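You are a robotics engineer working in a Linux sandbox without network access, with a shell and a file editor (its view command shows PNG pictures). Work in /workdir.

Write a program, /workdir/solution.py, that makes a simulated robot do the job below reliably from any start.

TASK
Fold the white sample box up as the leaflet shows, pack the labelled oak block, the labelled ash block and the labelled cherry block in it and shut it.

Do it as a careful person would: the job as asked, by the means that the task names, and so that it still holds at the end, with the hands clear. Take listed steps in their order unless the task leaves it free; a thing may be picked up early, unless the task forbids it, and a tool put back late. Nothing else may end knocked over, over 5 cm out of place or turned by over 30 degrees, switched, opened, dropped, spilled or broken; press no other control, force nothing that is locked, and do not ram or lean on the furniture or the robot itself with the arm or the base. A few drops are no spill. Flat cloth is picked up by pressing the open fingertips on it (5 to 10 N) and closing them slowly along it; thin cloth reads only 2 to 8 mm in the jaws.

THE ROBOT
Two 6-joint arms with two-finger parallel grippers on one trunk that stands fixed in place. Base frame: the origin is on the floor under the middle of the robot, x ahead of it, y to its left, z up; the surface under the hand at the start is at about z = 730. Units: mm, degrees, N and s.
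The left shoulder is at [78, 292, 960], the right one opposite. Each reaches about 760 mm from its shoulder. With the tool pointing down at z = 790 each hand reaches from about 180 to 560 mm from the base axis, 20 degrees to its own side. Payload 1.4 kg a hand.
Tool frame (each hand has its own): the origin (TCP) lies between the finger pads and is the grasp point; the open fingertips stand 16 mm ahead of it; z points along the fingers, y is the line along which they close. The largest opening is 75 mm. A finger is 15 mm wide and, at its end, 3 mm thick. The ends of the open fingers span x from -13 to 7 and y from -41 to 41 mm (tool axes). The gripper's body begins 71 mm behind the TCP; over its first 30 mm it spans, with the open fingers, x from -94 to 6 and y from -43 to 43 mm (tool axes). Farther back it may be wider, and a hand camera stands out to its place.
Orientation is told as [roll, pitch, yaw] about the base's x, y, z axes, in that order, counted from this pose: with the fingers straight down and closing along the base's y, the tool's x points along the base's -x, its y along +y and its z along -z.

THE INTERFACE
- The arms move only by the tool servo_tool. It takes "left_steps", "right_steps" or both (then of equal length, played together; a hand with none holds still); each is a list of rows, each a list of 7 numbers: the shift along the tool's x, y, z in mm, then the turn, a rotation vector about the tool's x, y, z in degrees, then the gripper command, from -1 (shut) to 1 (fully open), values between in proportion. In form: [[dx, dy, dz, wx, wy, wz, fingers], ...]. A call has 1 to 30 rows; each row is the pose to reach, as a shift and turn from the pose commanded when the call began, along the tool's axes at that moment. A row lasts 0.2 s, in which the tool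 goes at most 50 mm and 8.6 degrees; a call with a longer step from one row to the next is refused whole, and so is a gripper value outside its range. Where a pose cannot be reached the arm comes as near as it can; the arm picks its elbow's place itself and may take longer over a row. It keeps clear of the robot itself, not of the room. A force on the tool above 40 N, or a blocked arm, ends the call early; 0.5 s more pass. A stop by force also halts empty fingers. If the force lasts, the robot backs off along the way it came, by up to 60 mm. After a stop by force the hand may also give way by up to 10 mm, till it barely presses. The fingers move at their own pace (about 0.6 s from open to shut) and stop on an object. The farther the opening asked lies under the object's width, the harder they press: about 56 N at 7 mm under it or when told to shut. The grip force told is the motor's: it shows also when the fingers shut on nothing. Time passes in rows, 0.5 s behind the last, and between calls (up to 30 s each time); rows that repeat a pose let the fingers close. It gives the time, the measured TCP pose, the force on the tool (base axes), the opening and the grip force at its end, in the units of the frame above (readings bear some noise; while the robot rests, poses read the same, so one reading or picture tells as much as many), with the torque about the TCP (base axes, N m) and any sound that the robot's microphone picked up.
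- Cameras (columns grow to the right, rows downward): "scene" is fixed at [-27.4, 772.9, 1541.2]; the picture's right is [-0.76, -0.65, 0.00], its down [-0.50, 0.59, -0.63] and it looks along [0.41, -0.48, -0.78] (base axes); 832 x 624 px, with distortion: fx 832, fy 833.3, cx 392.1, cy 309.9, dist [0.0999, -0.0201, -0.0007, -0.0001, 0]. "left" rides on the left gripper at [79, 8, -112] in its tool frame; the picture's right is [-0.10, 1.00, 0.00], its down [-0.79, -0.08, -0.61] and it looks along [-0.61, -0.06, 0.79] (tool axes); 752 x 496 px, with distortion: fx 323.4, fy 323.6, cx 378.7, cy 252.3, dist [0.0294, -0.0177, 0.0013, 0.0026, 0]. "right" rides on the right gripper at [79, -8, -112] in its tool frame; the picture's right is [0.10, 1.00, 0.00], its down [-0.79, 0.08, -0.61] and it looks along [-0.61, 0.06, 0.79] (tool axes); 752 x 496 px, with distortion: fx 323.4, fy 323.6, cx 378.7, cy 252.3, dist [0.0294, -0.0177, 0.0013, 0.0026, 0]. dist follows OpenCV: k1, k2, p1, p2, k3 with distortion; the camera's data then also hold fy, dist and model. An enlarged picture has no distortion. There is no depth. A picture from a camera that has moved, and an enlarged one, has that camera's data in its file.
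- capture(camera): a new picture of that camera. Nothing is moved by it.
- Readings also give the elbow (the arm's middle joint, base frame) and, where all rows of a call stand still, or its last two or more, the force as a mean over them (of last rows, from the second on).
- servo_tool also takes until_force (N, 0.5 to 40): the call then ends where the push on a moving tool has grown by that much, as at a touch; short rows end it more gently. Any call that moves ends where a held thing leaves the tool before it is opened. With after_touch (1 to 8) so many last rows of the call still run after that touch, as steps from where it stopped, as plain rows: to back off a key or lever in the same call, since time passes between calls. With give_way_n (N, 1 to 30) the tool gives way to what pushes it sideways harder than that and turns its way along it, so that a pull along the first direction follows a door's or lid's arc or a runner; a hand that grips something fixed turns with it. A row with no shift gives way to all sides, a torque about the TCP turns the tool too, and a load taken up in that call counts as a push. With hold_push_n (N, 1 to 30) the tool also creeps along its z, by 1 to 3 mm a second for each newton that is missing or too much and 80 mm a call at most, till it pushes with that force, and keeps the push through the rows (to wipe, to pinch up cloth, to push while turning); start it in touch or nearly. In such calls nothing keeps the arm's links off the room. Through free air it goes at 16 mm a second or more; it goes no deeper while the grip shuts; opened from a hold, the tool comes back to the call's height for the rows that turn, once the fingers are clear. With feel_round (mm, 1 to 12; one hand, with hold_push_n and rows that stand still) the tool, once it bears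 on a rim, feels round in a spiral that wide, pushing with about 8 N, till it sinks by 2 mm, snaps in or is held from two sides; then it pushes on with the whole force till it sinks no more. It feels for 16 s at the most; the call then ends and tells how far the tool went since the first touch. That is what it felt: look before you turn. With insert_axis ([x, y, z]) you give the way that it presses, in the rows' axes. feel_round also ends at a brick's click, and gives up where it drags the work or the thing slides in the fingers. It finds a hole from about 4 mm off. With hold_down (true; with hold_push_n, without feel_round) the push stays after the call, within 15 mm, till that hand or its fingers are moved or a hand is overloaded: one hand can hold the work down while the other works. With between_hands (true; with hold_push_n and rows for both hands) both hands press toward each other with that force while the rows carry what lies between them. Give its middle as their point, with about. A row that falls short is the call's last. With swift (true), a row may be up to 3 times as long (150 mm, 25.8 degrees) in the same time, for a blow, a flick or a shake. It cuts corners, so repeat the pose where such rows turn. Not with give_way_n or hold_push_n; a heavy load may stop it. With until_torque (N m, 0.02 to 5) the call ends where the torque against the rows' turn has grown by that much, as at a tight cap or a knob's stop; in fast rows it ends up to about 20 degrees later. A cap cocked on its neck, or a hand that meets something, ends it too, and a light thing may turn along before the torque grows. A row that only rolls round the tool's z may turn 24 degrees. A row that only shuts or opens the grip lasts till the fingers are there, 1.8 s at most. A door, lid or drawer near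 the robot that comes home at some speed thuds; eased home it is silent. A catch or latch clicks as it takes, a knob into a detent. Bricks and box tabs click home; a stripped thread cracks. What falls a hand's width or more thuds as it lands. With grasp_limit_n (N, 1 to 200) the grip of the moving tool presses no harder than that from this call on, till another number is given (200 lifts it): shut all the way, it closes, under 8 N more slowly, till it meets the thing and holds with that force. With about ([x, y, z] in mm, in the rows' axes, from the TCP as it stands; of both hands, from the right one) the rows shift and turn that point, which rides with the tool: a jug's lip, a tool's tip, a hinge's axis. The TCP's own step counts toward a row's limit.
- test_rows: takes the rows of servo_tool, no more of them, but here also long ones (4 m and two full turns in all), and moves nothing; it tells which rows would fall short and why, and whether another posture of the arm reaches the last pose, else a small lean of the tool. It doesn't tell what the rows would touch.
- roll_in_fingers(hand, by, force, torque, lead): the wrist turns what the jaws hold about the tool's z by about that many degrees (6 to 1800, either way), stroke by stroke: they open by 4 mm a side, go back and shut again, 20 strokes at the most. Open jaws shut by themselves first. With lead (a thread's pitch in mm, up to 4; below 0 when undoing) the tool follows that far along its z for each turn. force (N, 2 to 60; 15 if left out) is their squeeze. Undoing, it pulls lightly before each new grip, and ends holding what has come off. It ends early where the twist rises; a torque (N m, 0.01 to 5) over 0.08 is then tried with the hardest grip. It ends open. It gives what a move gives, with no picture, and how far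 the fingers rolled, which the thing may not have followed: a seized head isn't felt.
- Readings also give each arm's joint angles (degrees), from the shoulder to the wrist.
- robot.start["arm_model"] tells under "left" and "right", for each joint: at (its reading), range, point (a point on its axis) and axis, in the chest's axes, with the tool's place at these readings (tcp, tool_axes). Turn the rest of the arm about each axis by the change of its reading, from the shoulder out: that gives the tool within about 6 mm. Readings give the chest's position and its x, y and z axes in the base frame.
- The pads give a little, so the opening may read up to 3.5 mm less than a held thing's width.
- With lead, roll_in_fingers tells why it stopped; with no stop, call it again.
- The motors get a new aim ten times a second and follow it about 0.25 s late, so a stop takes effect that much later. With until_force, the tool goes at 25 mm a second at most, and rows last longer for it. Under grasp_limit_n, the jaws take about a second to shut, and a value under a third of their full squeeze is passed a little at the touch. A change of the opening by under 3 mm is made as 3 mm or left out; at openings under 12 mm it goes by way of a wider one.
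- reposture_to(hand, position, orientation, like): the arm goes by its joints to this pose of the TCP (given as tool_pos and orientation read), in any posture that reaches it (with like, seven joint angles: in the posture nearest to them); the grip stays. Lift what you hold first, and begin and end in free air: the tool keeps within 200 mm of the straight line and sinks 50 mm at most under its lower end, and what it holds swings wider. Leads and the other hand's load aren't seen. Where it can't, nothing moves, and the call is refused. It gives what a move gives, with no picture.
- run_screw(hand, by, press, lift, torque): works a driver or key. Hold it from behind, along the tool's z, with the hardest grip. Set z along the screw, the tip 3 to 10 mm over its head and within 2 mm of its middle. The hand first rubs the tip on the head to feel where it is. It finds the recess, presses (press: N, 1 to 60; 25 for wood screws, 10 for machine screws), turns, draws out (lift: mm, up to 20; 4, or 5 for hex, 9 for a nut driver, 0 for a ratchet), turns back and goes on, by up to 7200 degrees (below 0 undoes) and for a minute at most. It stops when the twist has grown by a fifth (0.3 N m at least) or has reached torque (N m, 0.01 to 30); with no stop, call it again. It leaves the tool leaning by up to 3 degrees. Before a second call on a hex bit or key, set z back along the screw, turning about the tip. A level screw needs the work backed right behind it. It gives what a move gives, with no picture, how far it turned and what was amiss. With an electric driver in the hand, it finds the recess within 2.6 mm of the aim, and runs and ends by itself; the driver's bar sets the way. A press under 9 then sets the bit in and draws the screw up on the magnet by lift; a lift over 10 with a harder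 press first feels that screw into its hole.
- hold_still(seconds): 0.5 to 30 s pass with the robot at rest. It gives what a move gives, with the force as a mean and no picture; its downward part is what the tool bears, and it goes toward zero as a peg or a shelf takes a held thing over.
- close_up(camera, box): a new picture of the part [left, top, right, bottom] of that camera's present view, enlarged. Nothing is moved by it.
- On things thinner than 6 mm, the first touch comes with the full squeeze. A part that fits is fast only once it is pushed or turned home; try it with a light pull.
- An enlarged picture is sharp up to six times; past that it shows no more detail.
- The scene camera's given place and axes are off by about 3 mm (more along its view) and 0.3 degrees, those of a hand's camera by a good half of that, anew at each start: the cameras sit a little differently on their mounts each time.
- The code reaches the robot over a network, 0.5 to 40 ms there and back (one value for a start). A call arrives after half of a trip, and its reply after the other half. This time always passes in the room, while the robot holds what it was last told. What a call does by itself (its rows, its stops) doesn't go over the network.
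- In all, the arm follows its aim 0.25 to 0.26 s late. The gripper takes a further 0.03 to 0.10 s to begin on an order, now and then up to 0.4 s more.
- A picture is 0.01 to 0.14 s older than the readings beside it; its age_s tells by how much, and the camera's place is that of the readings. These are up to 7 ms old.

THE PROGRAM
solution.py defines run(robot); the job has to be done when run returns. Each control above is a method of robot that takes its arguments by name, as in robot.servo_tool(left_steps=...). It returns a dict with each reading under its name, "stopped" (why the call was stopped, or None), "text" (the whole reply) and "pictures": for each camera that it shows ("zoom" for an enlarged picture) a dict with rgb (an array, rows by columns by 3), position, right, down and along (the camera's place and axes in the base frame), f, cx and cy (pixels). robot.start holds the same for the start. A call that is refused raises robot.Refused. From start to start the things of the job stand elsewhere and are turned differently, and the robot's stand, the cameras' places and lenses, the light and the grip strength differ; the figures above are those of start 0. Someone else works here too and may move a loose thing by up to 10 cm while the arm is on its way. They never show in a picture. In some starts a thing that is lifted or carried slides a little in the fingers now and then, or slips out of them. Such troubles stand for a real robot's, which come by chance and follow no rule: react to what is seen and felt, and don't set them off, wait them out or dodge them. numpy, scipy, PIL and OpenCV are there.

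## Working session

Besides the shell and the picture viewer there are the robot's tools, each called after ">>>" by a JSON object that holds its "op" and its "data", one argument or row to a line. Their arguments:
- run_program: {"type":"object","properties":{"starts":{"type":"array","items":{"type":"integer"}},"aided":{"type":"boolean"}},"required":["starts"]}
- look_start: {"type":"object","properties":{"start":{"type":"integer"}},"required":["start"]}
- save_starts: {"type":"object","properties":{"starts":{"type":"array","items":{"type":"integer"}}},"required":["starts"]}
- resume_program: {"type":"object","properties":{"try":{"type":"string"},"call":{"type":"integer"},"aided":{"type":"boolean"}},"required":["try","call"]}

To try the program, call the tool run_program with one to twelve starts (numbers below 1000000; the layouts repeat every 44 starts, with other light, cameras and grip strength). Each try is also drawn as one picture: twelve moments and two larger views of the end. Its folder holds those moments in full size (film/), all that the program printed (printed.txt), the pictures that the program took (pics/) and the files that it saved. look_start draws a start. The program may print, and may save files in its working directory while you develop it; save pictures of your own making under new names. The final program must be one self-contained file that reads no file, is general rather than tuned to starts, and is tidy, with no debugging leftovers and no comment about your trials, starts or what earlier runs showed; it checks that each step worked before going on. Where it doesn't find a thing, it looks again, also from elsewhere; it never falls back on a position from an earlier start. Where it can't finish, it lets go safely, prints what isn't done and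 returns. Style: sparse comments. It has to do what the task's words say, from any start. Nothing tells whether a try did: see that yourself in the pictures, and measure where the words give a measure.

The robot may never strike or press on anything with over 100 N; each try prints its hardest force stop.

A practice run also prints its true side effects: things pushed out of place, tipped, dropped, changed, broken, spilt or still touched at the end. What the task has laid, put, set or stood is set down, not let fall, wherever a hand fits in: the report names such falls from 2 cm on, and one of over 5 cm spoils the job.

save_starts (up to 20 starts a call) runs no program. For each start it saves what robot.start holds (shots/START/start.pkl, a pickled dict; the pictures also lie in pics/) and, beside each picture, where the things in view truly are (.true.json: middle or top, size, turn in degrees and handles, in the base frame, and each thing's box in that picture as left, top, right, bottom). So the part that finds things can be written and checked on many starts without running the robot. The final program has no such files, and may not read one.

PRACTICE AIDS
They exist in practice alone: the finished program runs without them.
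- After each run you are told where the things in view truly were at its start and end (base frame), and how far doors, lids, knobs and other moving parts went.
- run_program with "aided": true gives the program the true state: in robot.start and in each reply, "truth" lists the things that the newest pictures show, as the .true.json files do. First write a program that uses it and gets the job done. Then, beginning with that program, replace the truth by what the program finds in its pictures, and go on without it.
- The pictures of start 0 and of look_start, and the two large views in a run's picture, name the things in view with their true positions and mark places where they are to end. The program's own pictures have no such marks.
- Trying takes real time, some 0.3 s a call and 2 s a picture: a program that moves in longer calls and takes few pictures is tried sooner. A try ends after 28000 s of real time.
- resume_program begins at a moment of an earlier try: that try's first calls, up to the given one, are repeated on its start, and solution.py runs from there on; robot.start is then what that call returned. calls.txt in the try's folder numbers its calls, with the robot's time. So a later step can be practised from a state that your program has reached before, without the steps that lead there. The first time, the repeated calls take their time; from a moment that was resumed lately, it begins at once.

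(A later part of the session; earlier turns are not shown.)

```bash
cd /workdir && cat src/see.py src/find.py
```

```text
# ---------------------------------------------------------------- seeing

# Points on edges, the way along each (the face lies to its left), and what they belong to.
Edges = namedtuple('Edges', 'points along owner cut')


def edges_of(outline, owner=0, creases=(), spacing=7.0, hole=False):
    a = np.array(outline, float)
    b = np.roll(a, -1, 0)
    sense = np.sign(np.sum(a[:, 0] * b[:, 1] - a[:, 1] * b[:, 0])) * (-1 if hole else 1)
    rows = []
    for i, (p, q) in enumerate(zip(a, b)):
        count = int(np.linalg.norm(q - p) / spacing)
        rows += [((*(p + (q - p) * (k + 1) / (count + 1)), 0), (*(sense * unit(q - p)), 0), owner, i not in creases)
                 for k in range(count)]
    return rows


def gathered(rows):
    return Edges(*map(np.array, zip(*rows)))


def picked(table, index):
    return type(table)(*(column[index] for column in table))


def panel_map():
    plan = np.full((560, 320), -1, np.int16)
    for i, panel in enumerate(PANELS.values()):
        cv2.fillPoly(plan, [np.round((np.array(panel[3]) + (160, 200)) * 16).astype(np.int32)], i, shift=4)
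    return plan


BLOOM = 0.25  # pixels by which white spreads
NAMES = list(PANELS)
PANEL_MAP = panel_map()
BLANK_EDGES = gathered([row for i, panel in enumerate(PANELS.values()) for row in edges_of(panel[3], i, panel[4])]
                       + [row for slot in SLOTS for row in edges_of(slot, hole=True)])
CARRIES = np.array([[name in family(crease) for crease in CREASES] for name in NAMES])


def box_edges(box, angles, eye, names=NAMES):
    """The edges of these panels at which white card meets something else, as seen from the eye."""
    frames = box @ np.array(list(panel_frames(angles).values()))
    points, along, owner, cut = picked(BLANK_EDGES, np.isin(BLANK_EDGES.owner, [NAMES.index(name) for name in names]))
    R, p = frames[:, :3, :3], frames[:, :3, 3]
    eyes = np.einsum('ki,kij->kj', eye - p, R)
    facing = np.sign(eyes[owner, 2:] - CARD / 2)
    out = np.cross(along, UP)
    probes, points = points + 2.5 * out + UP * CARD / 2, points + UP * (1 + facing) * CARD / 2
    sight = eyes[owner] - points
    distance = np.linalg.norm(sight, axis=1)
    stripe = cut & ((sight * out).sum(1) > 0.22 * distance)
    points, along, probes = (np.einsum('nij,nj->ni', R[owner], x) for x in (points, along * facing, probes))
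    rays = (probes + p[owner] - eye) @ R
    with np.errstate(all='ignore'):
        share = (CARD / 2 - eyes[:, 2:]) / rays[..., 2]
        hits = np.nan_to_num(eyes[:, None, :2] + share[..., None] * rays[..., :2] + (160.5, 200.5)).clip(0, (319, 559)).astype(int)
    index = np.arange(len(NAMES))[:, None]
    met = (PANEL_MAP[hits[..., 1], hits[..., 0]] == index) & (index != owner) & (share > 0)
    hidden = (met & (share < 1 - 2 / distance)).any(0)
    return picked(Edges(points + p[owner], along, owner, cut), ~hidden & (stripe | ~met.any(0)))


class View:
    """A picture, with the distance from each pixel to the nearest white edge of each direction."""
    BINS = 12

    def __init__(self, cell, name, picture):
        self.cell, self.name, self.arm, self.slip = cell, name, cell.arms.get(name), np.zeros(6)
        self.f, self.centre = vec(picture['f'], picture.get('fy', picture['f'])), vec(picture['cx'], picture['cy'])
        self.rgb, self.mount = np.ascontiguousarray(picture['rgb']), camera_pose(picture)
        self.size = vec(*self.rgb.shape[1::-1])
        if picture.get('dist') is not None:
            K = np.r_[np.c_[np.diag(self.f), self.centre], [UP]]
            maps = cv2.initUndistortRectifyMap(K, np.array(picture['dist']), None, K, self.rgb.shape[1::-1], cv2.CV_32F)
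            self.rgb = cv2.remap(self.rgb, *maps, cv2.INTER_CUBIC, borderMode=cv2.BORDER_REPLICATE)
        if self.arm:
            self.q = self.arm.kin.inverse((self.mount @ inv(self.arm.mount))[None])[0][0]
            self.mount = self.arm.mount
        self.locate()
        logs = np.log(cv2.GaussianBlur(self.rgb.astype(np.float32), (0, 0), 0.8) + 15)
        self.white = logs[..., 2] - 0.72 * logs[..., 0]
        self.covered = self.cover()
        self.distances = self.chamfer()

    def locate(self):
        self.carrier, self.axes, self.pivots = self.arm.kin.chain(self.q + self.arm.offset) if self.arm else (np.eye(4), 0, 0)
        error = self.cell.mount_errors[self.name] + self.slip
        self.pose = self.carrier @ T(rv(error[3:]) @ self.mount[:3, :3], self.mount[:3, 3] + error[:3])
        self.eye = self.pose[:3, 3]

    def project(self, points):
        """Pixels and depths."""
        local = (points - self.eye) @ self.pose[:3, :3]
        return local[..., :2] / np.maximum(local[..., 2:], 1) * self.f + self.centre, local[..., 2]

    def cover(self):
        mask = np.zeros(self.white.shape, np.uint8)
        for arm in self.cell.arms.values():
            centres = balls(arm, arm.pose()[None], arm.read('opening'))[0]
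            for centre, radius, pixel, depth in zip(centres, RADII, *self.project(centres)):
                if depth > radius + 8 and np.abs(pixel).max() < 5000:
                    size = self.f[0] * (radius + 2 + 5 * (arm is not self.arm)) * np.linalg.norm(centre - self.eye) / depth ** 2
                    cv2.circle(mask, tuple(np.round(pixel).astype(int).tolist()), int(size), 1, -1)
        slab = np.stack(np.meshgrid(np.linspace(-150, 170, 17), np.linspace(-435, 435, 30), (810, 857)), -1).reshape(-1, 3)
        pixels, depth = self.project(slab)
        if (depth > 30).any():
            cv2.fillConvexPoly(mask, cv2.convexHull(pixels[depth > 30].astype(np.int32)), 1)
        mask[:3], mask[-3:], mask[:, :3], mask[:, -3:] = 1, 1, 1, 1
        return mask > 0

    def chamfer(self):
        dx, dy = (cv2.Sobel(self.white, cv2.CV_32F, *order) * 125 for order in ((1, 0), (0, 1)))
        edges = cv2.Canny(dx.astype(np.int16), dy.astype(np.int16), 26, 42, L2gradient=True) > 0
        rows, columns = np.nonzero(edges & ~self.covered)
        bins = np.arctan2(dy[rows, columns], dx[rows, columns]) / (2 * np.pi) * self.BINS
        maps = np.empty((self.BINS, *edges.shape), np.uint8)
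        for k in range(self.BINS):
            mine, blank = np.abs(wrap(bins - k, self.BINS)) < 0.85, np.ones(edges.shape, np.uint8)
            blank[rows[mine], columns[mine]] = 0
            maps[k] = np.minimum(4 * cv2.distanceTransform(blank, cv2.DIST_L2, 3), 255)
        return maps

    def spots(self, points, along):
        """For edge points: pixels, the way to the white side, pixels per mm, and how much each counts."""
        pixels, depth = self.project(points)
        step = self.project(points + along)[0] - pixels
        length = np.linalg.norm(step, axis=-1) + 1e-9
        x, y = np.moveaxis((pixels + 0.5).clip(0, self.size - 1).astype(int), -1, 0)
        seen = (depth > 25) & ~self.covered[y, x]
        return pixels, step[..., ::-1] * (1, -1) / length[..., None], self.f[0] / np.maximum(depth, 25), seen * np.minimum(length * 1.4, 1)

    def evidence(self, points, along, slack):
        """How well the picture bears each edge point out, give or take `slack` mm, and how much it counts."""
        pixels, inward, scale, weight = self.spots(points, along)
        x, y = np.moveaxis((pixels + 0.5).clip(0, self.size - 1).astype(int), -1, 0)
        k = np.round(np.arctan2(inward[..., 1], inward[..., 0]) / (2 * np.pi) * self.BINS).astype(int) % self.BINS
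        return np.exp(-0.5 * (self.distances[k, y, x] / 4 / np.minimum(0.7 + slack * scale, 24)) ** 2), weight

    def score(self, points, along, slack, chance=0.3):
        found, weight = self.evidence(points, along, slack)
        return ((found - chance) * weight).sum(-1)

    def misfits(self, edges, slack):
        """How far (mm) the picture's edge lies from each edge point, and how moving the point shortens that."""
        pixels, inward, scale, weight = self.spots(edges.points, edges.along)
        reach = np.minimum(1.5 + slack * scale, 40)[:, None]
        steps = np.linspace(-1, 1, int(np.median(reach)) * 4 + 9) * 1.5 * reach

        def whiteness(shift):
            where = pixels[:, None] + (steps + shift)[..., None] * inward[:, None]
            return map_coordinates(self.white, (where[..., 1], where[..., 0]), order=1, mode='nearest')
        rise = whiteness(0.75) - whiteness(-0.75)
        peak = (rise[:, 1:-1] >= rise[:, :-2]) & (rise[:, 1:-1] > rise[:, 2:]) & (rise[:, 1:-1] > 0.045)
        merit = peak * np.minimum(rise[:, 1:-1], 0.16) * np.exp(-0.5 * (steps[:, 1:-1] / reach * 1.5) ** 2)
        i, k = np.arange(len(rise)), merit.argmax(1) + 1
        before, top, after = rise[i, k - 1], rise[i, k], rise[i, k + 1]
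        shift = steps[i, k] + (steps[:, 1] - steps[:, 0]) * np.clip((after - before) / (2 * (2 * top - before - after) + 1e-9), -1, 1)
        pull = np.c_[inward, -(inward * (pixels - self.centre) / self.f).sum(1)] @ self.pose[:3, :3].T
        return (shift + BLOOM) / scale, pull, weight * peak.any(1), scale


def camera_pose(picture):
    return T(squared(np.array([picture['right'], picture['down'], picture['along']]).T), picture['position'])


def turning(points, pull, axes, pivots):
    """How much a degree about each axis moves each point along its pull."""
    return np.radians(np.cross(points, pull) @ axes.T + pull @ np.cross(pivots, axes).T)


def search(views, edges, frame, span, turn, step):
    """The best place for a rigid thing within a span and turn of the frame; edges tells its edges from an eye."""
    xs, ys = (np.arange(-(s // step), s // step + 1) * step for s in np.broadcast_to(span, 2))
    shifts = np.stack(np.meshgrid(xs, ys, [0.0]), -1).reshape(-1, 1, 3)
    yaws = np.linspace(-turn, turn, 2 * int(np.ceil(turn * 3.5 / step)) + 1)
    scores = np.zeros((len(yaws), len(shifts)))
    for view in views:
        points, along = edges(view.eye)[:2]
        some = slice(None, None, 1 + len(points) // 90)
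        for row, yaw in zip(scores, yaws):
            M = about(frame[:3, 3], UP * yaw)
            row += some.step * view.score(apply(M, points[some]) + shifts, along[some] @ M[:3, :3].T, 0.7 * step, 0.35)
    i, k = np.unravel_index(scores.argmax(), scores.shape)
    return T(p=shifts[k, 0]) @ about(frame[:3, 3], UP * yaws[i]) @ frame, scores[i, k]


SLIP = {'scene': np.repeat([0.3, 0.02], 3), 'left': np.repeat([0.8, 0.13], 3), 'right': np.repeat([0.8, 0.13], 3)}
MOUNT = {'scene': np.repeat([6.0, 0.4], 3), 'left': np.repeat([2.5, 0.2], 3), 'right': np.repeat([2.5, 0.2], 3)}


def refine(cell, views, slacks, leeway, calibrate=False, shift=30.0, names=NAMES):
    """Fits the box's place and creases to the views, with the arms' and cameras' errors if asked; gives the doubts left."""
    place, angles = vec(*cell.box[:2, 3], yaw_of(cell.box)), vec(*(cell.angles[name] for name in CREASES))
    unknowns = {'place': (place, place.copy(), shift * vec(1, 1, 0.3)),
                'angles': (angles, angles.copy(), vec(*(leeway.get(name, 0.01) for name in CREASES)))}
    for view in views:
        unknowns[view] = view.slip, 0.0, SLIP[view.name]
        if calibrate:
            unknowns[view.name] = cell.mount_errors[view.name], 0.0, MOUNT[view.name]
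            if view.arm:
                unknowns[view.arm] = view.arm.offset, 0.0, np.full(6, 1.5)
    ends = np.cumsum([len(values) for values, _, _ in unknowns.values()])
    column = {key: slice(end - len(unknowns[key][0]), end) for key, end in zip(unknowns, ends)}
    firmness = np.concatenate([spread for _, _, spread in unknowns.values()]) ** -2.0
    for slack in slacks:
        frames = panel_frames(cell.angles)
        hinges = [(cell.box @ frames[name], *PANELS[name][1:3]) for name in CREASES]
        axes = np.array([M[:3, :2] @ axis for M, _, axis in hinges])
        pivots = np.array([apply(M, (*point, CARD / 2)) for M, point, _ in hinges])
        rows, errors, weights, noises = [], [], [], []
        for view in views:
            edges = box_edges(cell.box, cell.angles, view.eye, names)
            error, pull, weight, scale = view.misfits(edges, slack)
            J, R = np.zeros((len(error), ends[-1])), view.carrier[:3, :3]
            J[:, column['place']] = np.c_[pull[:, :2], turning(edges.points, pull, UP[None], cell.box[None, :3, 3])]
            J[:, column['angles']] = turning(edges.points, pull, axes, pivots) * CARRIES[edges.owner]
            J[:, column[view]] = -np.c_[pull @ R, turning(edges.points, pull, R.T, view.eye[None])]
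            if calibrate:
                J[:, column[view.name]] = J[:, column[view]]
                if view.arm:
                    J[:, column[view.arm]] = -turning(edges.points, pull, view.axes, view.pivots)
            rows, errors, weights = rows + [J], errors + [error], weights + [weight]
            noises.append(0.4 / scale + np.where(edges.cut, 0.25, 1.5) + slack / 6)
        J, error, weight, noise = map(np.concatenate, (rows, errors, weights, noises))
        strain = np.concatenate([middle - values for values, middle, _ in unknowns.values()]) * firmness
        change = np.zeros(ends[-1])
        for wide in (4, 2, 1.5, 1, 1):
            weighted = J.T * (0.3 * weight / (noise ** 2 + ((error - J @ change) / wide) ** 2))
            information = weighted @ J + np.diag(firmness)
            change = np.linalg.solve(information, weighted @ error + strain)
        for key, (values, _, _) in unknowns.items():
            values += change[column[key]]
        cell.box = flat_pose(*place)
        cell.angles.update(zip(CREASES, angles))
        for view in views:
            view.locate()
    return dict(zip(['x', 'y', 'yaw'] + CREASES, np.sqrt(np.diag(np.linalg.inv(information)))))


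def support(cell, views, names=NAMES):
    """How many edge points of these panels the views bear out, and which share that is of those in sight."""
    found = total = 0.0
    for view in views:
        edges = box_edges(cell.box, cell.angles, view.eye, names)
        evidence, weight = view.evidence(edges.points, edges.along, np.where(edges.cut, 1.0, 2.5))
        found, total = found + evidence @ weight, total + weight.sum()
    return found, found / (total + 1e-6)


def register(cell, views):
    """Works the last of these views of the flat blank into the arms' and cameras' errors."""
    view = views[-1]
    seen = search([view], lambda eye: box_edges(cell.box, cell.angles, eye), cell.box, 54, 10, 9)[0]
    back, R = cell.box @ inv(seen), view.carrier[:3, :3]
    view.slip[:] = np.r_[(apply(back, view.eye) - view.eye) @ R, turn_of(back[:3, :3]) @ R]
    view.locate()
    refine(cell, views, (9, 7, 5, 3, 2, 1.5), {}, True)
    return support(cell, [view])


def bent(name, angle):
    """The wall top is too narrow to be told from the inner wall, so the two share one bend."""
    top = float(np.clip(0.8 * (angle - 8), 0, 87))
    return {'top': top, 'inner': angle - top} if name == 'inner' else {name: angle}


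def bend_of(angles, name):
    return angles[name] + (angles['top'] if name == 'inner' else 0)


def scan(cell, views, angles, name, loose):
    """The angles of this crease, and of those beyond it, that the views bear out best."""
    def score(trial):
        return sum(view.score(*box_edges(cell.box, trial, view.eye, names)[:2], 2.0) for view in views)
    names = [other for other in NAMES if not any(other in family(crease) for crease in loose if crease in family(name)[1:])]
    now, options = bend_of(angles, name), [angles]
    if name in loose:
        low, high = (-90, 140) if 'ear' in name else (0, 190) if name == 'inner' else (-25, 140) if name == 'lid' else (0, 140)
        trials = np.arange(low, high, 1.5 if name == 'lid' else 3.0)
        options = [{**angles, **bent(name, angle)} for angle in trials]
        scores = np.r_[-np.inf, [score(option) for option in options] - 0.03 * np.abs(trials - now), -np.inf]
        peaks = np.flatnonzero((scores[1:-1] >= scores[:-2]) & (scores[1:-1] > scores[2:]) & (scores[1:-1] > scores.max() - 6))
        options = [options[i] for i in sorted(peaks, key=lambda i: -scores[i + 1])[:3]]
    for child in family(name)[1:]:
        if child != 'top' and PANELS[child][0] in (name, 'top'):
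            options = [scan(cell, views, option, child, loose) for option in options]
    names = NAMES
    return max(options, key=score) if len(options) > 1 else options[0]


def track(cell, views, worked):
    """Finds the box and its creases again; those that were worked on may stand anyhow. Gives the doubts left."""
    steady = [name for name in NAMES if not any(name in family(crease) for crease in worked)]

    def edges(eye):
        return box_edges(cell.box, cell.angles, eye, steady)
    near, score = search(views, edges, cell.box, 20, 6, 4)
    cell.box, last = near, cell.box
    refine(cell, views, (4, 2.5), {}, names=steady)
    if support(cell, views, steady)[1] < 0.6:
        cell.box = search(views, edges, last, 130, 40, 10)[0]
        far, rival = search(views, edges, cell.box, 12, 4, 4)
        cell.box = far if rival > score else near
        refine(cell, views, (4, 2.5), {}, names=steady)
    loose = set(worked)
    for _ in range(2):
        for name in ('side+', 'side-', 'front', 'back'):
            cell.angles = dict(scan(cell, views, cell.angles, name, loose))
        leeway = {name: 10.0 if name in loose | {'top'} else 3.0 for name in CREASES if name not in cell.locked}
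        doubts = refine(cell, views, (3, 2, 1.5), leeway)
        amiss = {name for name in set(leeway) - {'top'} for found, share in [support(cell, views, [name])]
                 if share < 0.5 and found > 8 * share + 1e-3}
        if amiss <= loose:
            break
        loose |= amiss
    return doubts

# ---------------------------------------------------------------- the things round the box

SHEET = T(rv((0, 30, 0)) @ np.array([(0, 0, -1), (-1, 0, 0), (0, 1, 0)]), 3 * UP)
SHEET_OUTLINE = mirrored([(209, 0), (209, 300)])


def find_leaflet(views):
    edges = gathered(edges_of(SHEET_OUTLINE, spacing=16))
    frame, score = flat_pose(680, 180, 0), 0.0
    for span, turn, step in (((200, 300), 40, 16), (20, 6, 5)):
        M = frame @ SHEET
        frame, score = search(views, lambda eye: (apply(M, edges.points), edges.along @ M[:3, :3].T), frame, span, turn, step)
    return frame, score


def leaflet_block(frame, width=215):
    return frame @ T(rv((0, 30, 0))), vec(-2, -width, -120), vec(200, width, 310)


def top_view(view, points):
    """The picture's colours at these points, and whether they are in sight."""
    pixels, depth = view.project(points)
    colours = cv2.remap(view.rgb, pixels.astype(np.float32), None, cv2.INTER_LINEAR).astype(np.float32)
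    return colours, view.spots(points, UP)[3] > 0


def find_table_edge(cell, views):
    """How far from the robot the table begins: there wood falls off to something darker."""
    xs = np.arange(180.0, cell.box[0, 3] - 50, 3)
    points = np.stack(np.meshgrid(xs, np.arange(-350.0, 550, 6), [TABLE]), -1)[:, :, 0]
    board, *corners = cell.obstacles['board']
    bare, votes = outside(apply(inv(board), points), *corners) > 25, 0
    for view in views:
        colours, seen = top_view(view, points)
        red, blue, seen = colours[..., 0] + 8, colours[..., 2] + 8, seen & bare
        votes += (seen[:, 4:] & seen[:, :-4] & (red[:, 4:] > 1.35 * red[:, :-4]) & (red[:, 4:] > 1.25 * blue[:, 4:])).sum(0)
    return xs[votes.argmax() + 2] if votes.max() > 40 else xs[0]


Block = namedtuple('Block', 'name pose misfit')
BLOCKS = {'oak': 0.29, 'ash': 0.10, 'cherry': 0.62}  # how much redder than its label each wood is
BLOCK, LABEL, LABEL_PLACE, BOARD = vec(110, 42, 18), vec(50, 18), 20.0, vec(140, 250, 12)


def colour_at(view, frame, xs, ys):
    colours, seen = top_view(view, apply(frame, np.stack(np.meshgrid(xs, ys, [0.0]), -1)[:, :, 0]))
    return np.log(colours[seen] + 8) if seen.any() else np.full((1, 3), np.nan)


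def block_under(view, label, misfit):
    """The block that bears this label, if it is one; the label lies nearer to one end."""
    def median(frame, xs, ys):
        return np.median(colour_at(view, frame, xs, ys), 0)
    paper, rim = colour_at(view, label, np.arange(-22, 23.0), np.arange(-6, 7.0)), np.arange(-20, 21.0, 2)
    white, wood = np.percentile(paper, 85, axis=0), [median(label, rim, (y, y + 2)) for y in (-16, 14)]
    tint = np.nanmean(wood + [white * np.nan], 0) - white if not np.isnan(wood).all() else NONE
    if not (tint[0] - tint[2] > 0.14 and white[1] - np.percentile(paper[:, 1], 8) > 0.35) or np.abs(wood[0] - wood[1]).max() > 0.3:
        return None
    options = []
    for frame in (label, label @ flat_pose(0, 0, 180, 0)):
        along = [np.linalg.norm(median(frame, (x - 1, x, x + 1), rim * 0.7) - white - tint) for x in (-69, -55, -42, 41, 55, 69)]
        options.append((np.nan_to_num(np.minimum(along, 0.5), nan=0.2) @ (1, 1, 1, -1, -1, -1), frame))
    frame = min(options, key=lambda option: option[0])[1]
    name = min(BLOCKS, key=lambda name: abs(BLOCKS[name] - tint[0] + tint[1]))
    return Block(name, frame @ T(p=(-LABEL_PLACE, 0, -BLOCK[2] / 2)), misfit)


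def find_blocks(view, middle, span, height):
    """The labelled blocks whose tops are at about this height, round the middle."""
    steps = np.arange(-span, span, 0.7)
    colours, seen = top_view(view, np.stack(np.meshgrid(middle[0] + steps, middle[1] + steps, [height]), -1)[:, :, 0])
    logs = np.log(cv2.GaussianBlur(colours, (0, 0), 1.5) + 25)
    tint, found = np.where(seen, logs[..., 2] - logs[..., 0], -9), {}
    for level in np.arange(-0.7, 0.25, 0.03):
        for contour in cv2.findContours((tint > level).astype(np.uint8), cv2.RETR_LIST, cv2.CHAIN_APPROX_SIMPLE)[0]:
            centre, size, yaw = cv2.minAreaRect(contour)
            misfit = np.abs(np.sort(size)[::-1] * 0.7 - LABEL).sum() + 30 * (1 - cv2.contourArea(contour) / (np.prod(size) + 1))
            if misfit < 12:
                label = flat_pose(*(middle[:2] - span + 0.7 * vec(*centre)), yaw + 90 * (size[1] > size[0]), height)
                block = block_under(view, label, misfit)
                if block and misfit < found.get(block.name, block._replace(misfit=99)).misfit:
                    found[block.name] = block
    return found
```

```bash
cd /workdir && cat src/place.py src/dbg.py
```

```text
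# ---------------------------------------------------------------- placing and holding the box

Choice = namedtuple('Choice', 'score work holds')
HOLD_WIDTH, LONGEST_LEAD = 30.0, 102.0


class Work:
    """One way for one hand to do a job on the box. Its aims are in box axes."""
    cost = 0.0

    def __init__(self, cell, arm):
        self.cell, self.arm, self.fix = cell, arm, np.eye(4)

    def strain(self, spots):
        """What it costs to have the box held at these spots."""
        return 0.0

    def go(self, *aims, **options):
        self.arm.move(*[moved(self.cell.box @ self.fix, aim) for aim in aims], **options)

    def row(self, aim):
        self.arm.opening = aim.opening
        return self.arm.row(moved(self.cell.box @ self.fix, aim))

    def follow(self, *aims):
        self.arm.follow([moved(self.cell.box @ self.fix, aim) for aim in aims], step=8)

    def come(self, aim):
        bring(self.cell, self.arm, moved(self.cell.box, aim))

    def stand(self, aim, press, sideways=NONE):
        self.go(lifted(aim, 8), step=15, ease=True)
        self.arm.settle()
        self.go(lifted(aim, 0), *(pressing(aim, n) for n in (2, 4, 8) if n < press), pressing(aim, press, sideways), step=3)

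    def touch(self, aim, press=7.0):
        """Stands on the aim and takes its height from what is felt."""
        self.stand(aim, press)
        error = self.where(aim.at)[2] - apply(pressing(aim, press).pose, aim.at)[2]
        self.fix = T(p=UP * np.clip(error, -5, 5)) @ self.fix
        print('   touch', round(error, 1))  #D

    def step_off(self, aim, height):
        self.go(pressing(aim, 3), lifted(aim, 4), lifted(aim, height), step=15)

    def where(self, at):
        return apply(inv(self.cell.box @ self.fix) @ self.arm.pose(), at)


def footholds(spots, opening, leans=(-15, 0, 15, 25, 35, 42)):
    return [Aim(placed((*spot, CARD), leaning(heading, lean), sole(lean)), NONE, sole(lean), opening)
            for spot in spots for heading in range(-180, 180, 15) for lean in leans]


def capped(margin):
    return np.minimum(margin, 25) + 0.05 * margin


class Holds:
    """The aims at which the other hand may press on the box while the work is at these points of its outline."""

    def __init__(self, aims, press, during=slice(None), card=None):
        self.aims, self.press, self.during, self.card = aims, press, during, card
        self.stack = stacked([pressing(aim, 1.0) for aim in aims])
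        self.spots = np.array([apply(aim.pose, aim.at) for aim in aims])

    def reachable(self, cell, box, arm):
        aims = moved(box, self.stack._replace(force=self.stack.force * self.press))
        near = np.flatnonzero(arm.kin.inverse(aims.pose)[1] > 0)
        aims = Aim(*(column[near] for column in aims))
        press = self.press * np.minimum(1, LONGEST_LEAD / loaded(cell, arm, aims)[2])
        margin, led, _ = loaded(cell, arm, aims._replace(force=aims.force * press[:, None] / self.press))
        cost = 5 * np.arccos(-aims.pose[:, 2, 2].clip(-1, 1)) + 0.5 * (self.press - press)
        good = np.flatnonzero(margin > 0)
        return near[good], margin[good], cost[good], press[good], balls(arm, aims.pose[good], aims.opening[good]), led[good]

    def best(self, reachable, work, own, ahead, card, ceiling, floor):
        index, margin, cost, press, centres, led = reachable
        best, own, ahead = (floor, None), own[self.during], ahead[self.during]
        if not len(index):
            return best
        points, radii = own.reshape(-1, 3), np.tile(RADII, len(own))
        margin = np.minimum(margin, apart(centres, points, radii) - 8)
        cost = cost + (work.strain(self.spots[index]) if self.card is None else 0)
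        for i in np.argsort(cost - capped(margin))[:60]:
            if min(ceiling, capped(margin[i]) - cost[i]) <= best[0]:
                break
            m = min(margin[i], 2 * apart(centres[i:i + 1], card)[0],
                    apart(np.array([led[i], centres[i]]), np.r_[points, ahead.reshape(-1, 3)], np.tile(radii, 2)).min() - 4)
            if min(ceiling, capped(m) - cost[i]) > best[0]:
                best = min(ceiling, capped(m) - cost[i]), self.aims[index[i]]._replace(force=-UP * press[i])
        return best


def standing_on(spots, press):
    return Holds(footholds(spots, HOLD_WIDTH), press)


class Job:
    """The ways of doing one job, and what the other hand has to do meanwhile."""

    def __init__(self, cell, works, moving=(), sweep=(), *holds):
        self.cell, self.works, self.holds = cell, works, holds
        self.outlines = {arm: stacked([aim for work in works if work.arm is arm for aim in work.outline()])
                         for arm in {work.arm for work in works}}
        self.still = card_points(cell.angles, [name for name in PANELS if name not in moving])
        self.swept = np.concatenate([self.still] + [card_points({**cell.angles, **angles}, moving) for angles in sweep])

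    def rate_works(self, box):
        rated = []
        for arm, outline in self.outlines.items():
            works = [work for work in self.works if work.arm is arm]
            aims = moved(box, outline)
            margin, led, _ = loaded(self.cell, arm, aims)
            centres = balls(arm, aims.pose, aims.opening)
            margin = margin.reshape(len(works), -1).min(1)
            for work, m, own, ahead in zip(works, margin, np.split(centres, len(works)), np.split(led, len(works))):
                if m > 0:
                    m = min(m, 3 * apart(own, apply(box, self.still)).min() + 10)
                rated.append((capped(m) - work.cost, work, own, ahead))
        return sorted(rated, key=lambda item: -item[0])

    def rate(self, box, enough=-99.0):
        best, reachable = Choice(enough, None, ()), {}
        for score, work, own, ahead in self.rate_works(box)[:16 * max(1, len(self.holds)) ** 2]:
            if score <= best.score:
                break
            other, chosen = self.cell.other(work.arm), []
            for holds in self.holds:
                if (holds, other) not in reachable:
                    reachable[holds, other] = holds.reachable(self.cell, box, other)
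                card = apply(box, self.swept if holds.card is None else holds.card)
                score, hold = holds.best(reachable[holds, other], work, own, ahead, card, score, best.score)
                if hold is None:
                    break
                chosen.append(hold)
            else:
                best = Choice(score, work, chosen)
        return best


def fits(cell, box, points):
    """By how much the box at that place clears the leaflet and the board, and stays on the table."""
    points = apply(box, points)
    margins = [outside(apply(inv(frame), points), low, high).min() for frame, low, high in cell.obstacles.values()]
    return min(margins + [apply(box, (0, 50, 0))[0] - cell.table_edge - 50])


def better_place(cell, job, least):
    """The nearest place for the box where the job has room to spare."""
    points = card_points(cell.angles, above=-9)[:-1:3]
    here = vec(*cell.box[:2, 3], yaw_of(cell.box))
    yaws = range(-36, 37, 9) if standing(cell) else here[2:]
    grid = np.array([(x, y, yaw) for x in range(330, 520, 15) for y in range(0, 300, 25) for yaw in yaws], float)
    grid = grid[np.argsort(np.linalg.norm((grid - here) * (1, 0.6, 2.2), axis=1))]
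    best, tried = (least, None), []
    for place in grid:
        box = flat_pose(*place)
        margin = fits(cell, box, points)
        if margin < 12 or any(np.abs((place - p) / (16, 26, 10)).max() < 1 and s < -25 for p, s in tried):
            continue
        if min(fits(cell, blend(cell.box, box, share), points) for share in (0.33, 0.67)) < min(6, fits(cell, cell.box, points) - 3):
            continue
        score = job.rate(box).score
        tried.append((place, score))
        score = min(score, 1.3 * margin)
        if score > best[0]:
            best = (score, box)
        if best[1] is not None and best[0] > 21 - len(tried) / 12 or len(tried) > 200:
            break
    print('   searched', len(tried), round(best[0]), best[1] is not None and (best[1][:2, 3], round(yaw_of(best[1]))))  #D
    return best[1]


def standing(cell):
    return [name for name in ('side+', 'side-') if cell.angles[name] > 50]


def best_handle(cell, handles, goal, ignored=()):
    """Of the aims at which a hand could move the box, the one with most room all the way."""
    stack = stacked(handles)
    card = apply(cell.box, card_points(cell.angles, [name for name in PANELS if name not in ignored]))
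    cost, options = 20 - 20 * np.abs(stack.pose[:, 2, 2]), []
    for arm in cell.arms.values():
        margin = np.min([loaded(cell, arm, moved(blend(cell.box, goal, share), stack))[0] for share in (0, 0.5, 1)], 0)
        best = np.argsort(cost - capped(margin))[:40]
        clear = apart(balls(arm, cell.box @ stack.pose[best], stack.opening[best]), card)
        options += zip(capped(np.minimum(margin[best], 2 * clear)) - cost[best], [arm] * 40, best)
    score, arm, index = max(options, key=lambda option: option[0])
    return score, Work(cell, arm), handles[index]


def wall_handles(cell, name):
    side = np.sign(PANELS[name][1][0])
    return [Aim(placed((side * 96.5, v, 34), leaning(heading, lean), NONE), NONE, NONE, 44.0)
            for v in (-40, -20, 0, 20, 40) for heading in (90, -90) for lean in (-15, 0, 15, 30)]


def carry(cell, goal, sides=None):
    """Takes the box by a standing side and slides it to the goal, or as far toward it as a hand can."""
    for share in (1.0, 0.6, 0.3):
        end = blend(cell.box, goal, share)
        score, hand, grasp = max((best_handle(cell, wall_handles(cell, name), end, [name]) for name in sides or standing(cell)),
                                 key=lambda option: option[0])
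        if score > 2:
            break
    else:
        return slide(cell, goal)
    park(cell, cell.other(hand.arm))
    hand.come(lifted(grasp, 45))
    hand.go(lifted(grasp, 25), grasp, step=15, ease=True)
    hand.arm.grip(1.0, grasp_limit_n=20)
    print('   carry', hand.arm.hand, hand.arm.read('opening'), hand.arm.read('grasp_force'))  #D
    cell.box = end
    hand.go(grasp._replace(opening=1.0), step=15, turn=4, ease=True)
    hand.arm.settle()
    u = apply(grasp.pose, NONE)[0]
    upright = moved(about(vec(u, 0, 0), (0, -6 * np.sign(u), 0)), grasp)
    hand.go(upright._replace(opening=1.0), hold=1)
    hand.go(upright, hold=1)
    hand.go(lifted(grasp, 70), step=15)
    return hand.arm


def slide(cell, goal, press=8.0):
    """Shifts the box under two fingertips, which can't turn it."""
    way = goal[:3, 3] - cell.box[:3, 3]
    end = T(p=1.15 * way) @ cell.box
    holds = footholds([(0, 0), (0, 40), (0, -30)], 70, (0, 15, 25, 35))
    score, hand, hold = best_handle(cell, holds, end)
    if score < -3:
        raise Trouble('the box is out of reach')
    park(cell, cell.other(hand.arm))
    hand.come(lifted(hold, 30))
    hand.stand(hold, press)
    cell.box = end
    hand.go(pressing(hold, press, 0.35 * press * way / max(np.linalg.norm(way), 6) @ end[:3, :3]), step=12, hold=1)
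    hand.step_off(hold, 60)
    cell.box = T(p=-0.15 * way) @ end
    return hand.arm


def arrange(cell, job, least=8.0):
    """How to do the job; the box is slid elsewhere first if the arms have too little room."""
    for _ in range(4):
        choice = job.rate(cell.box)
        if choice.score >= least:
            break
        goal = better_place(cell, job, choice.score + 3)
        if goal is None:
            break
        cell.check((carry if standing(cell) else slide)(cell, goal))
    else:
        choice = job.rate(cell.box)
    if choice.score < -4:
        raise Trouble('the arms have no room at the box')
    tell(cell, choice)  #D
    return choice

# ---------------------------------------------------------------- dev harness
import pickle, glob, os
np.set_printoptions(suppress=True,linewidth=170,precision=1)
OFF={'left':np.array([0.36,-0.28,0.77,-1.22,0.29,0.64]),'right':np.array([-1.17,1.29,-0.38,1.31,-1.01,2.7])}
NAMES={'front wall':'front','wall top':'top','inner wall':'inner','back wall':'back','lid':'lid','lid flap':'tuck'}
for w,t in(('left','-'),('right','+')): NAMES.update({w+' side':'side'+t,w+' front ear':'front ear'+t,w+' back ear':'back ear'+t,w+' lid wing':'wing'+t})
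class Spy:
    def __init__(s,robot):
        s.r=robot; s.start=robot.start; s.Refused=robot.Refused; s.log=[]; s.truth={}; s.cell=None; s.note(s.start)
    def note(s,r):
        for t in r.get('truth') or []: s.truth[t['name'].replace('white sample box ','')]=t
    def __getattr__(s,name):
        def call(**kw):
            r=getattr(s.r,name)(**kw); s.note(r)
            d={k:v for k,v in r.items() if k not in('pictures','text')}; d['kind']=name+' '+kw.get('camera','')
            d['arms']={h:{k:np.copy(v) for k,v in vars(a).items() if k in('offset','bias','lag','opening','sent','q','side','torque','force','adrift')} for h,a in s.cell.arms.items()}
            d['box']=s.cell.box.copy(); d['angles']=dict(s.cell.angles); s.log.append(d)
            extra=[k for k in r if not k.startswith(('left_','right_','chest','time','text','pictures','stopped','truth','stops','left joints','right joints','taken'))]
            if r.get('stopped') or extra: print('  !!',len(s.log),r.get('stopped'),{k:r[k] for k in extra})
            return r
        return call
class Cell:
    def __init__(s,robot,resume=None):
        s.robot=robot; s.heard=''; robot.cell=s; s.reply=robot.start; s.box=flat_pose(336.2,246,-6.5); s.angles={n:0. for n in CREASES}; s.table_edge=150; s.obstacles={'leaflet':(flat_pose(555,285,-4)@T(rv([0,38,0])),vec(0,-200,-20),vec(200,200,330)),'board':(flat_pose(441,-117,71),vec(-70,-125,-9),vec(70,125,30))}
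        if resume:
            L=pickle.load(open(f'/workdir/runs/{resume[0]}/log.pkl','rb')); k=resume[1]-1
            robot.start=pickle.load(open('/workdir/shots/0/start.pkl','rb')); robot.log=L[:k+1]
            s.reply=[d for d in robot.log if 'left_joint angles' in d][-1]
        s.arms={h:Arm(s,h) for h in('left','right')}
        for h,a in s.arms.items(): a.offset=OFF[h].copy()
        if resume:
            d=L[min(k+1,len(L)-1)]; s.box=d['box']; s.angles=dict(d['angles'])
            for h,a in s.arms.items():
                for n,v in L[k]['arms'][h].items(): setattr(a,n,v if v.ndim else v.item())
    def other(s,a): return s.arms['left' if a.hand=='right' else 'right']
    def card(s): return apply(s.box,card_points(s.angles))
    def spy(s,a,extra,at):
        s.n=getattr(s,'n',0)+1
        if s.n%3==0: show(s,a,'follow %s'%(extra@s.box[:3,:3]),at); look(s,a.hand,fix=False)
    def check(s,a): look(s,a.hand)
def look(c,cam='left',tag='',fix=True):
    if cam=='scene': c.robot.capture(camera='scene')
    elif isinstance(cam,str): c.robot.capture(camera=cam)
    else:
        P,half=cam; k=c.robot.start['pictures']['scene']; d=apply(c.box,P)-k['position']; z=d@k['along']
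        x=k['f']*(d@k['right'])/z+k['cx']; y=k['f']*(d@k['down'])/z+k['cy']; h=k['f']*half/z
        c.robot.close_up(camera='scene',box=[int(max(0,x-h*4/3)),int(max(0,y-h)),int(min(832,x+h*4/3)),int(min(624,y+h))])
    now={t['name'].replace('white sample box ',''):t for t in c.robot.log[-1].get('truth') or []}; b=now.get('white sample box')
    short=lambda n:n.replace('right ','+').replace('left ','-').replace(' wall','').replace('lid wing','wing').replace('front ear','fe').replace('back ear','be')
    seen=c.__dict__.setdefault('told',{}); new={n:round(t['now']) for n,t in sorted(now.items()) if 'now' in t and abs(t['now']-seen.get(n,0))>1.4}; seen.update(new)
    bb=b and (*map(int,b['centre']),int(b['yaw']),b['tilt']); print(len(c.robot.log),tag,' '.join(f"{short(n)}={v}" for n,v in new.items()),bb if bb and bb!=seen.get(0) else ''); seen[0]=bb or seen.get(0)
    c.angles.update({short(n) if 0 else NAMES[n]:t['now'] for n,t in now.items() if n in NAMES})
    if b and fix: c.box=flat_pose(*b['centre'][:2],b['yaw'])
def show(c,a,tag='',at=TIP):
    I=inv(c.box); p=apply(I@a.pose(),at); g=apply(I@a.goal(),at)
    print(len(c.robot.log),tag,a.hand[0],'at',p,'err',p-g,'F',-I[:3,:3]@a.read('force'),'g',a.read('opening'),a.read('grasp_force'))
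def tell(c,ch):
    w=ch.work; print('score',round(ch.score),type(w).__name__,w.arm.hand,getattr(w,'crease',''),getattr(w,'tilt',''),getattr(w,'R',np.eye(3))[:,0].round(1),getattr(w,'lean',''),*[x for h in ch.holds for x in ('hold',apply(h.pose,h.at),h.pose[:3,2],h.force[2].round())])
def pushes(c,a,at=TIP):
    q=a.joints(); d=a.kin.inverse(a.sent[None])[0][0]-q-a.bias; J=np.array([a.kin.torques(q,e,at) for e in np.eye(3)]).T
    return c.box[:3,:3].T@np.linalg.lstsq(J/(STIFFNESS*FRICTION)[:,None],d/FRICTION,rcond=None)[0]
RESUME=None
def run(robot):
    spy=Spy(robot)
    c=Cell(spy,RESUME)
    try: main(c)
    except Trouble as e: print('TROUBLE',e); look(c,'scene')
    finally: pickle.dump(spy.log,open('log.pkl','wb'))
```

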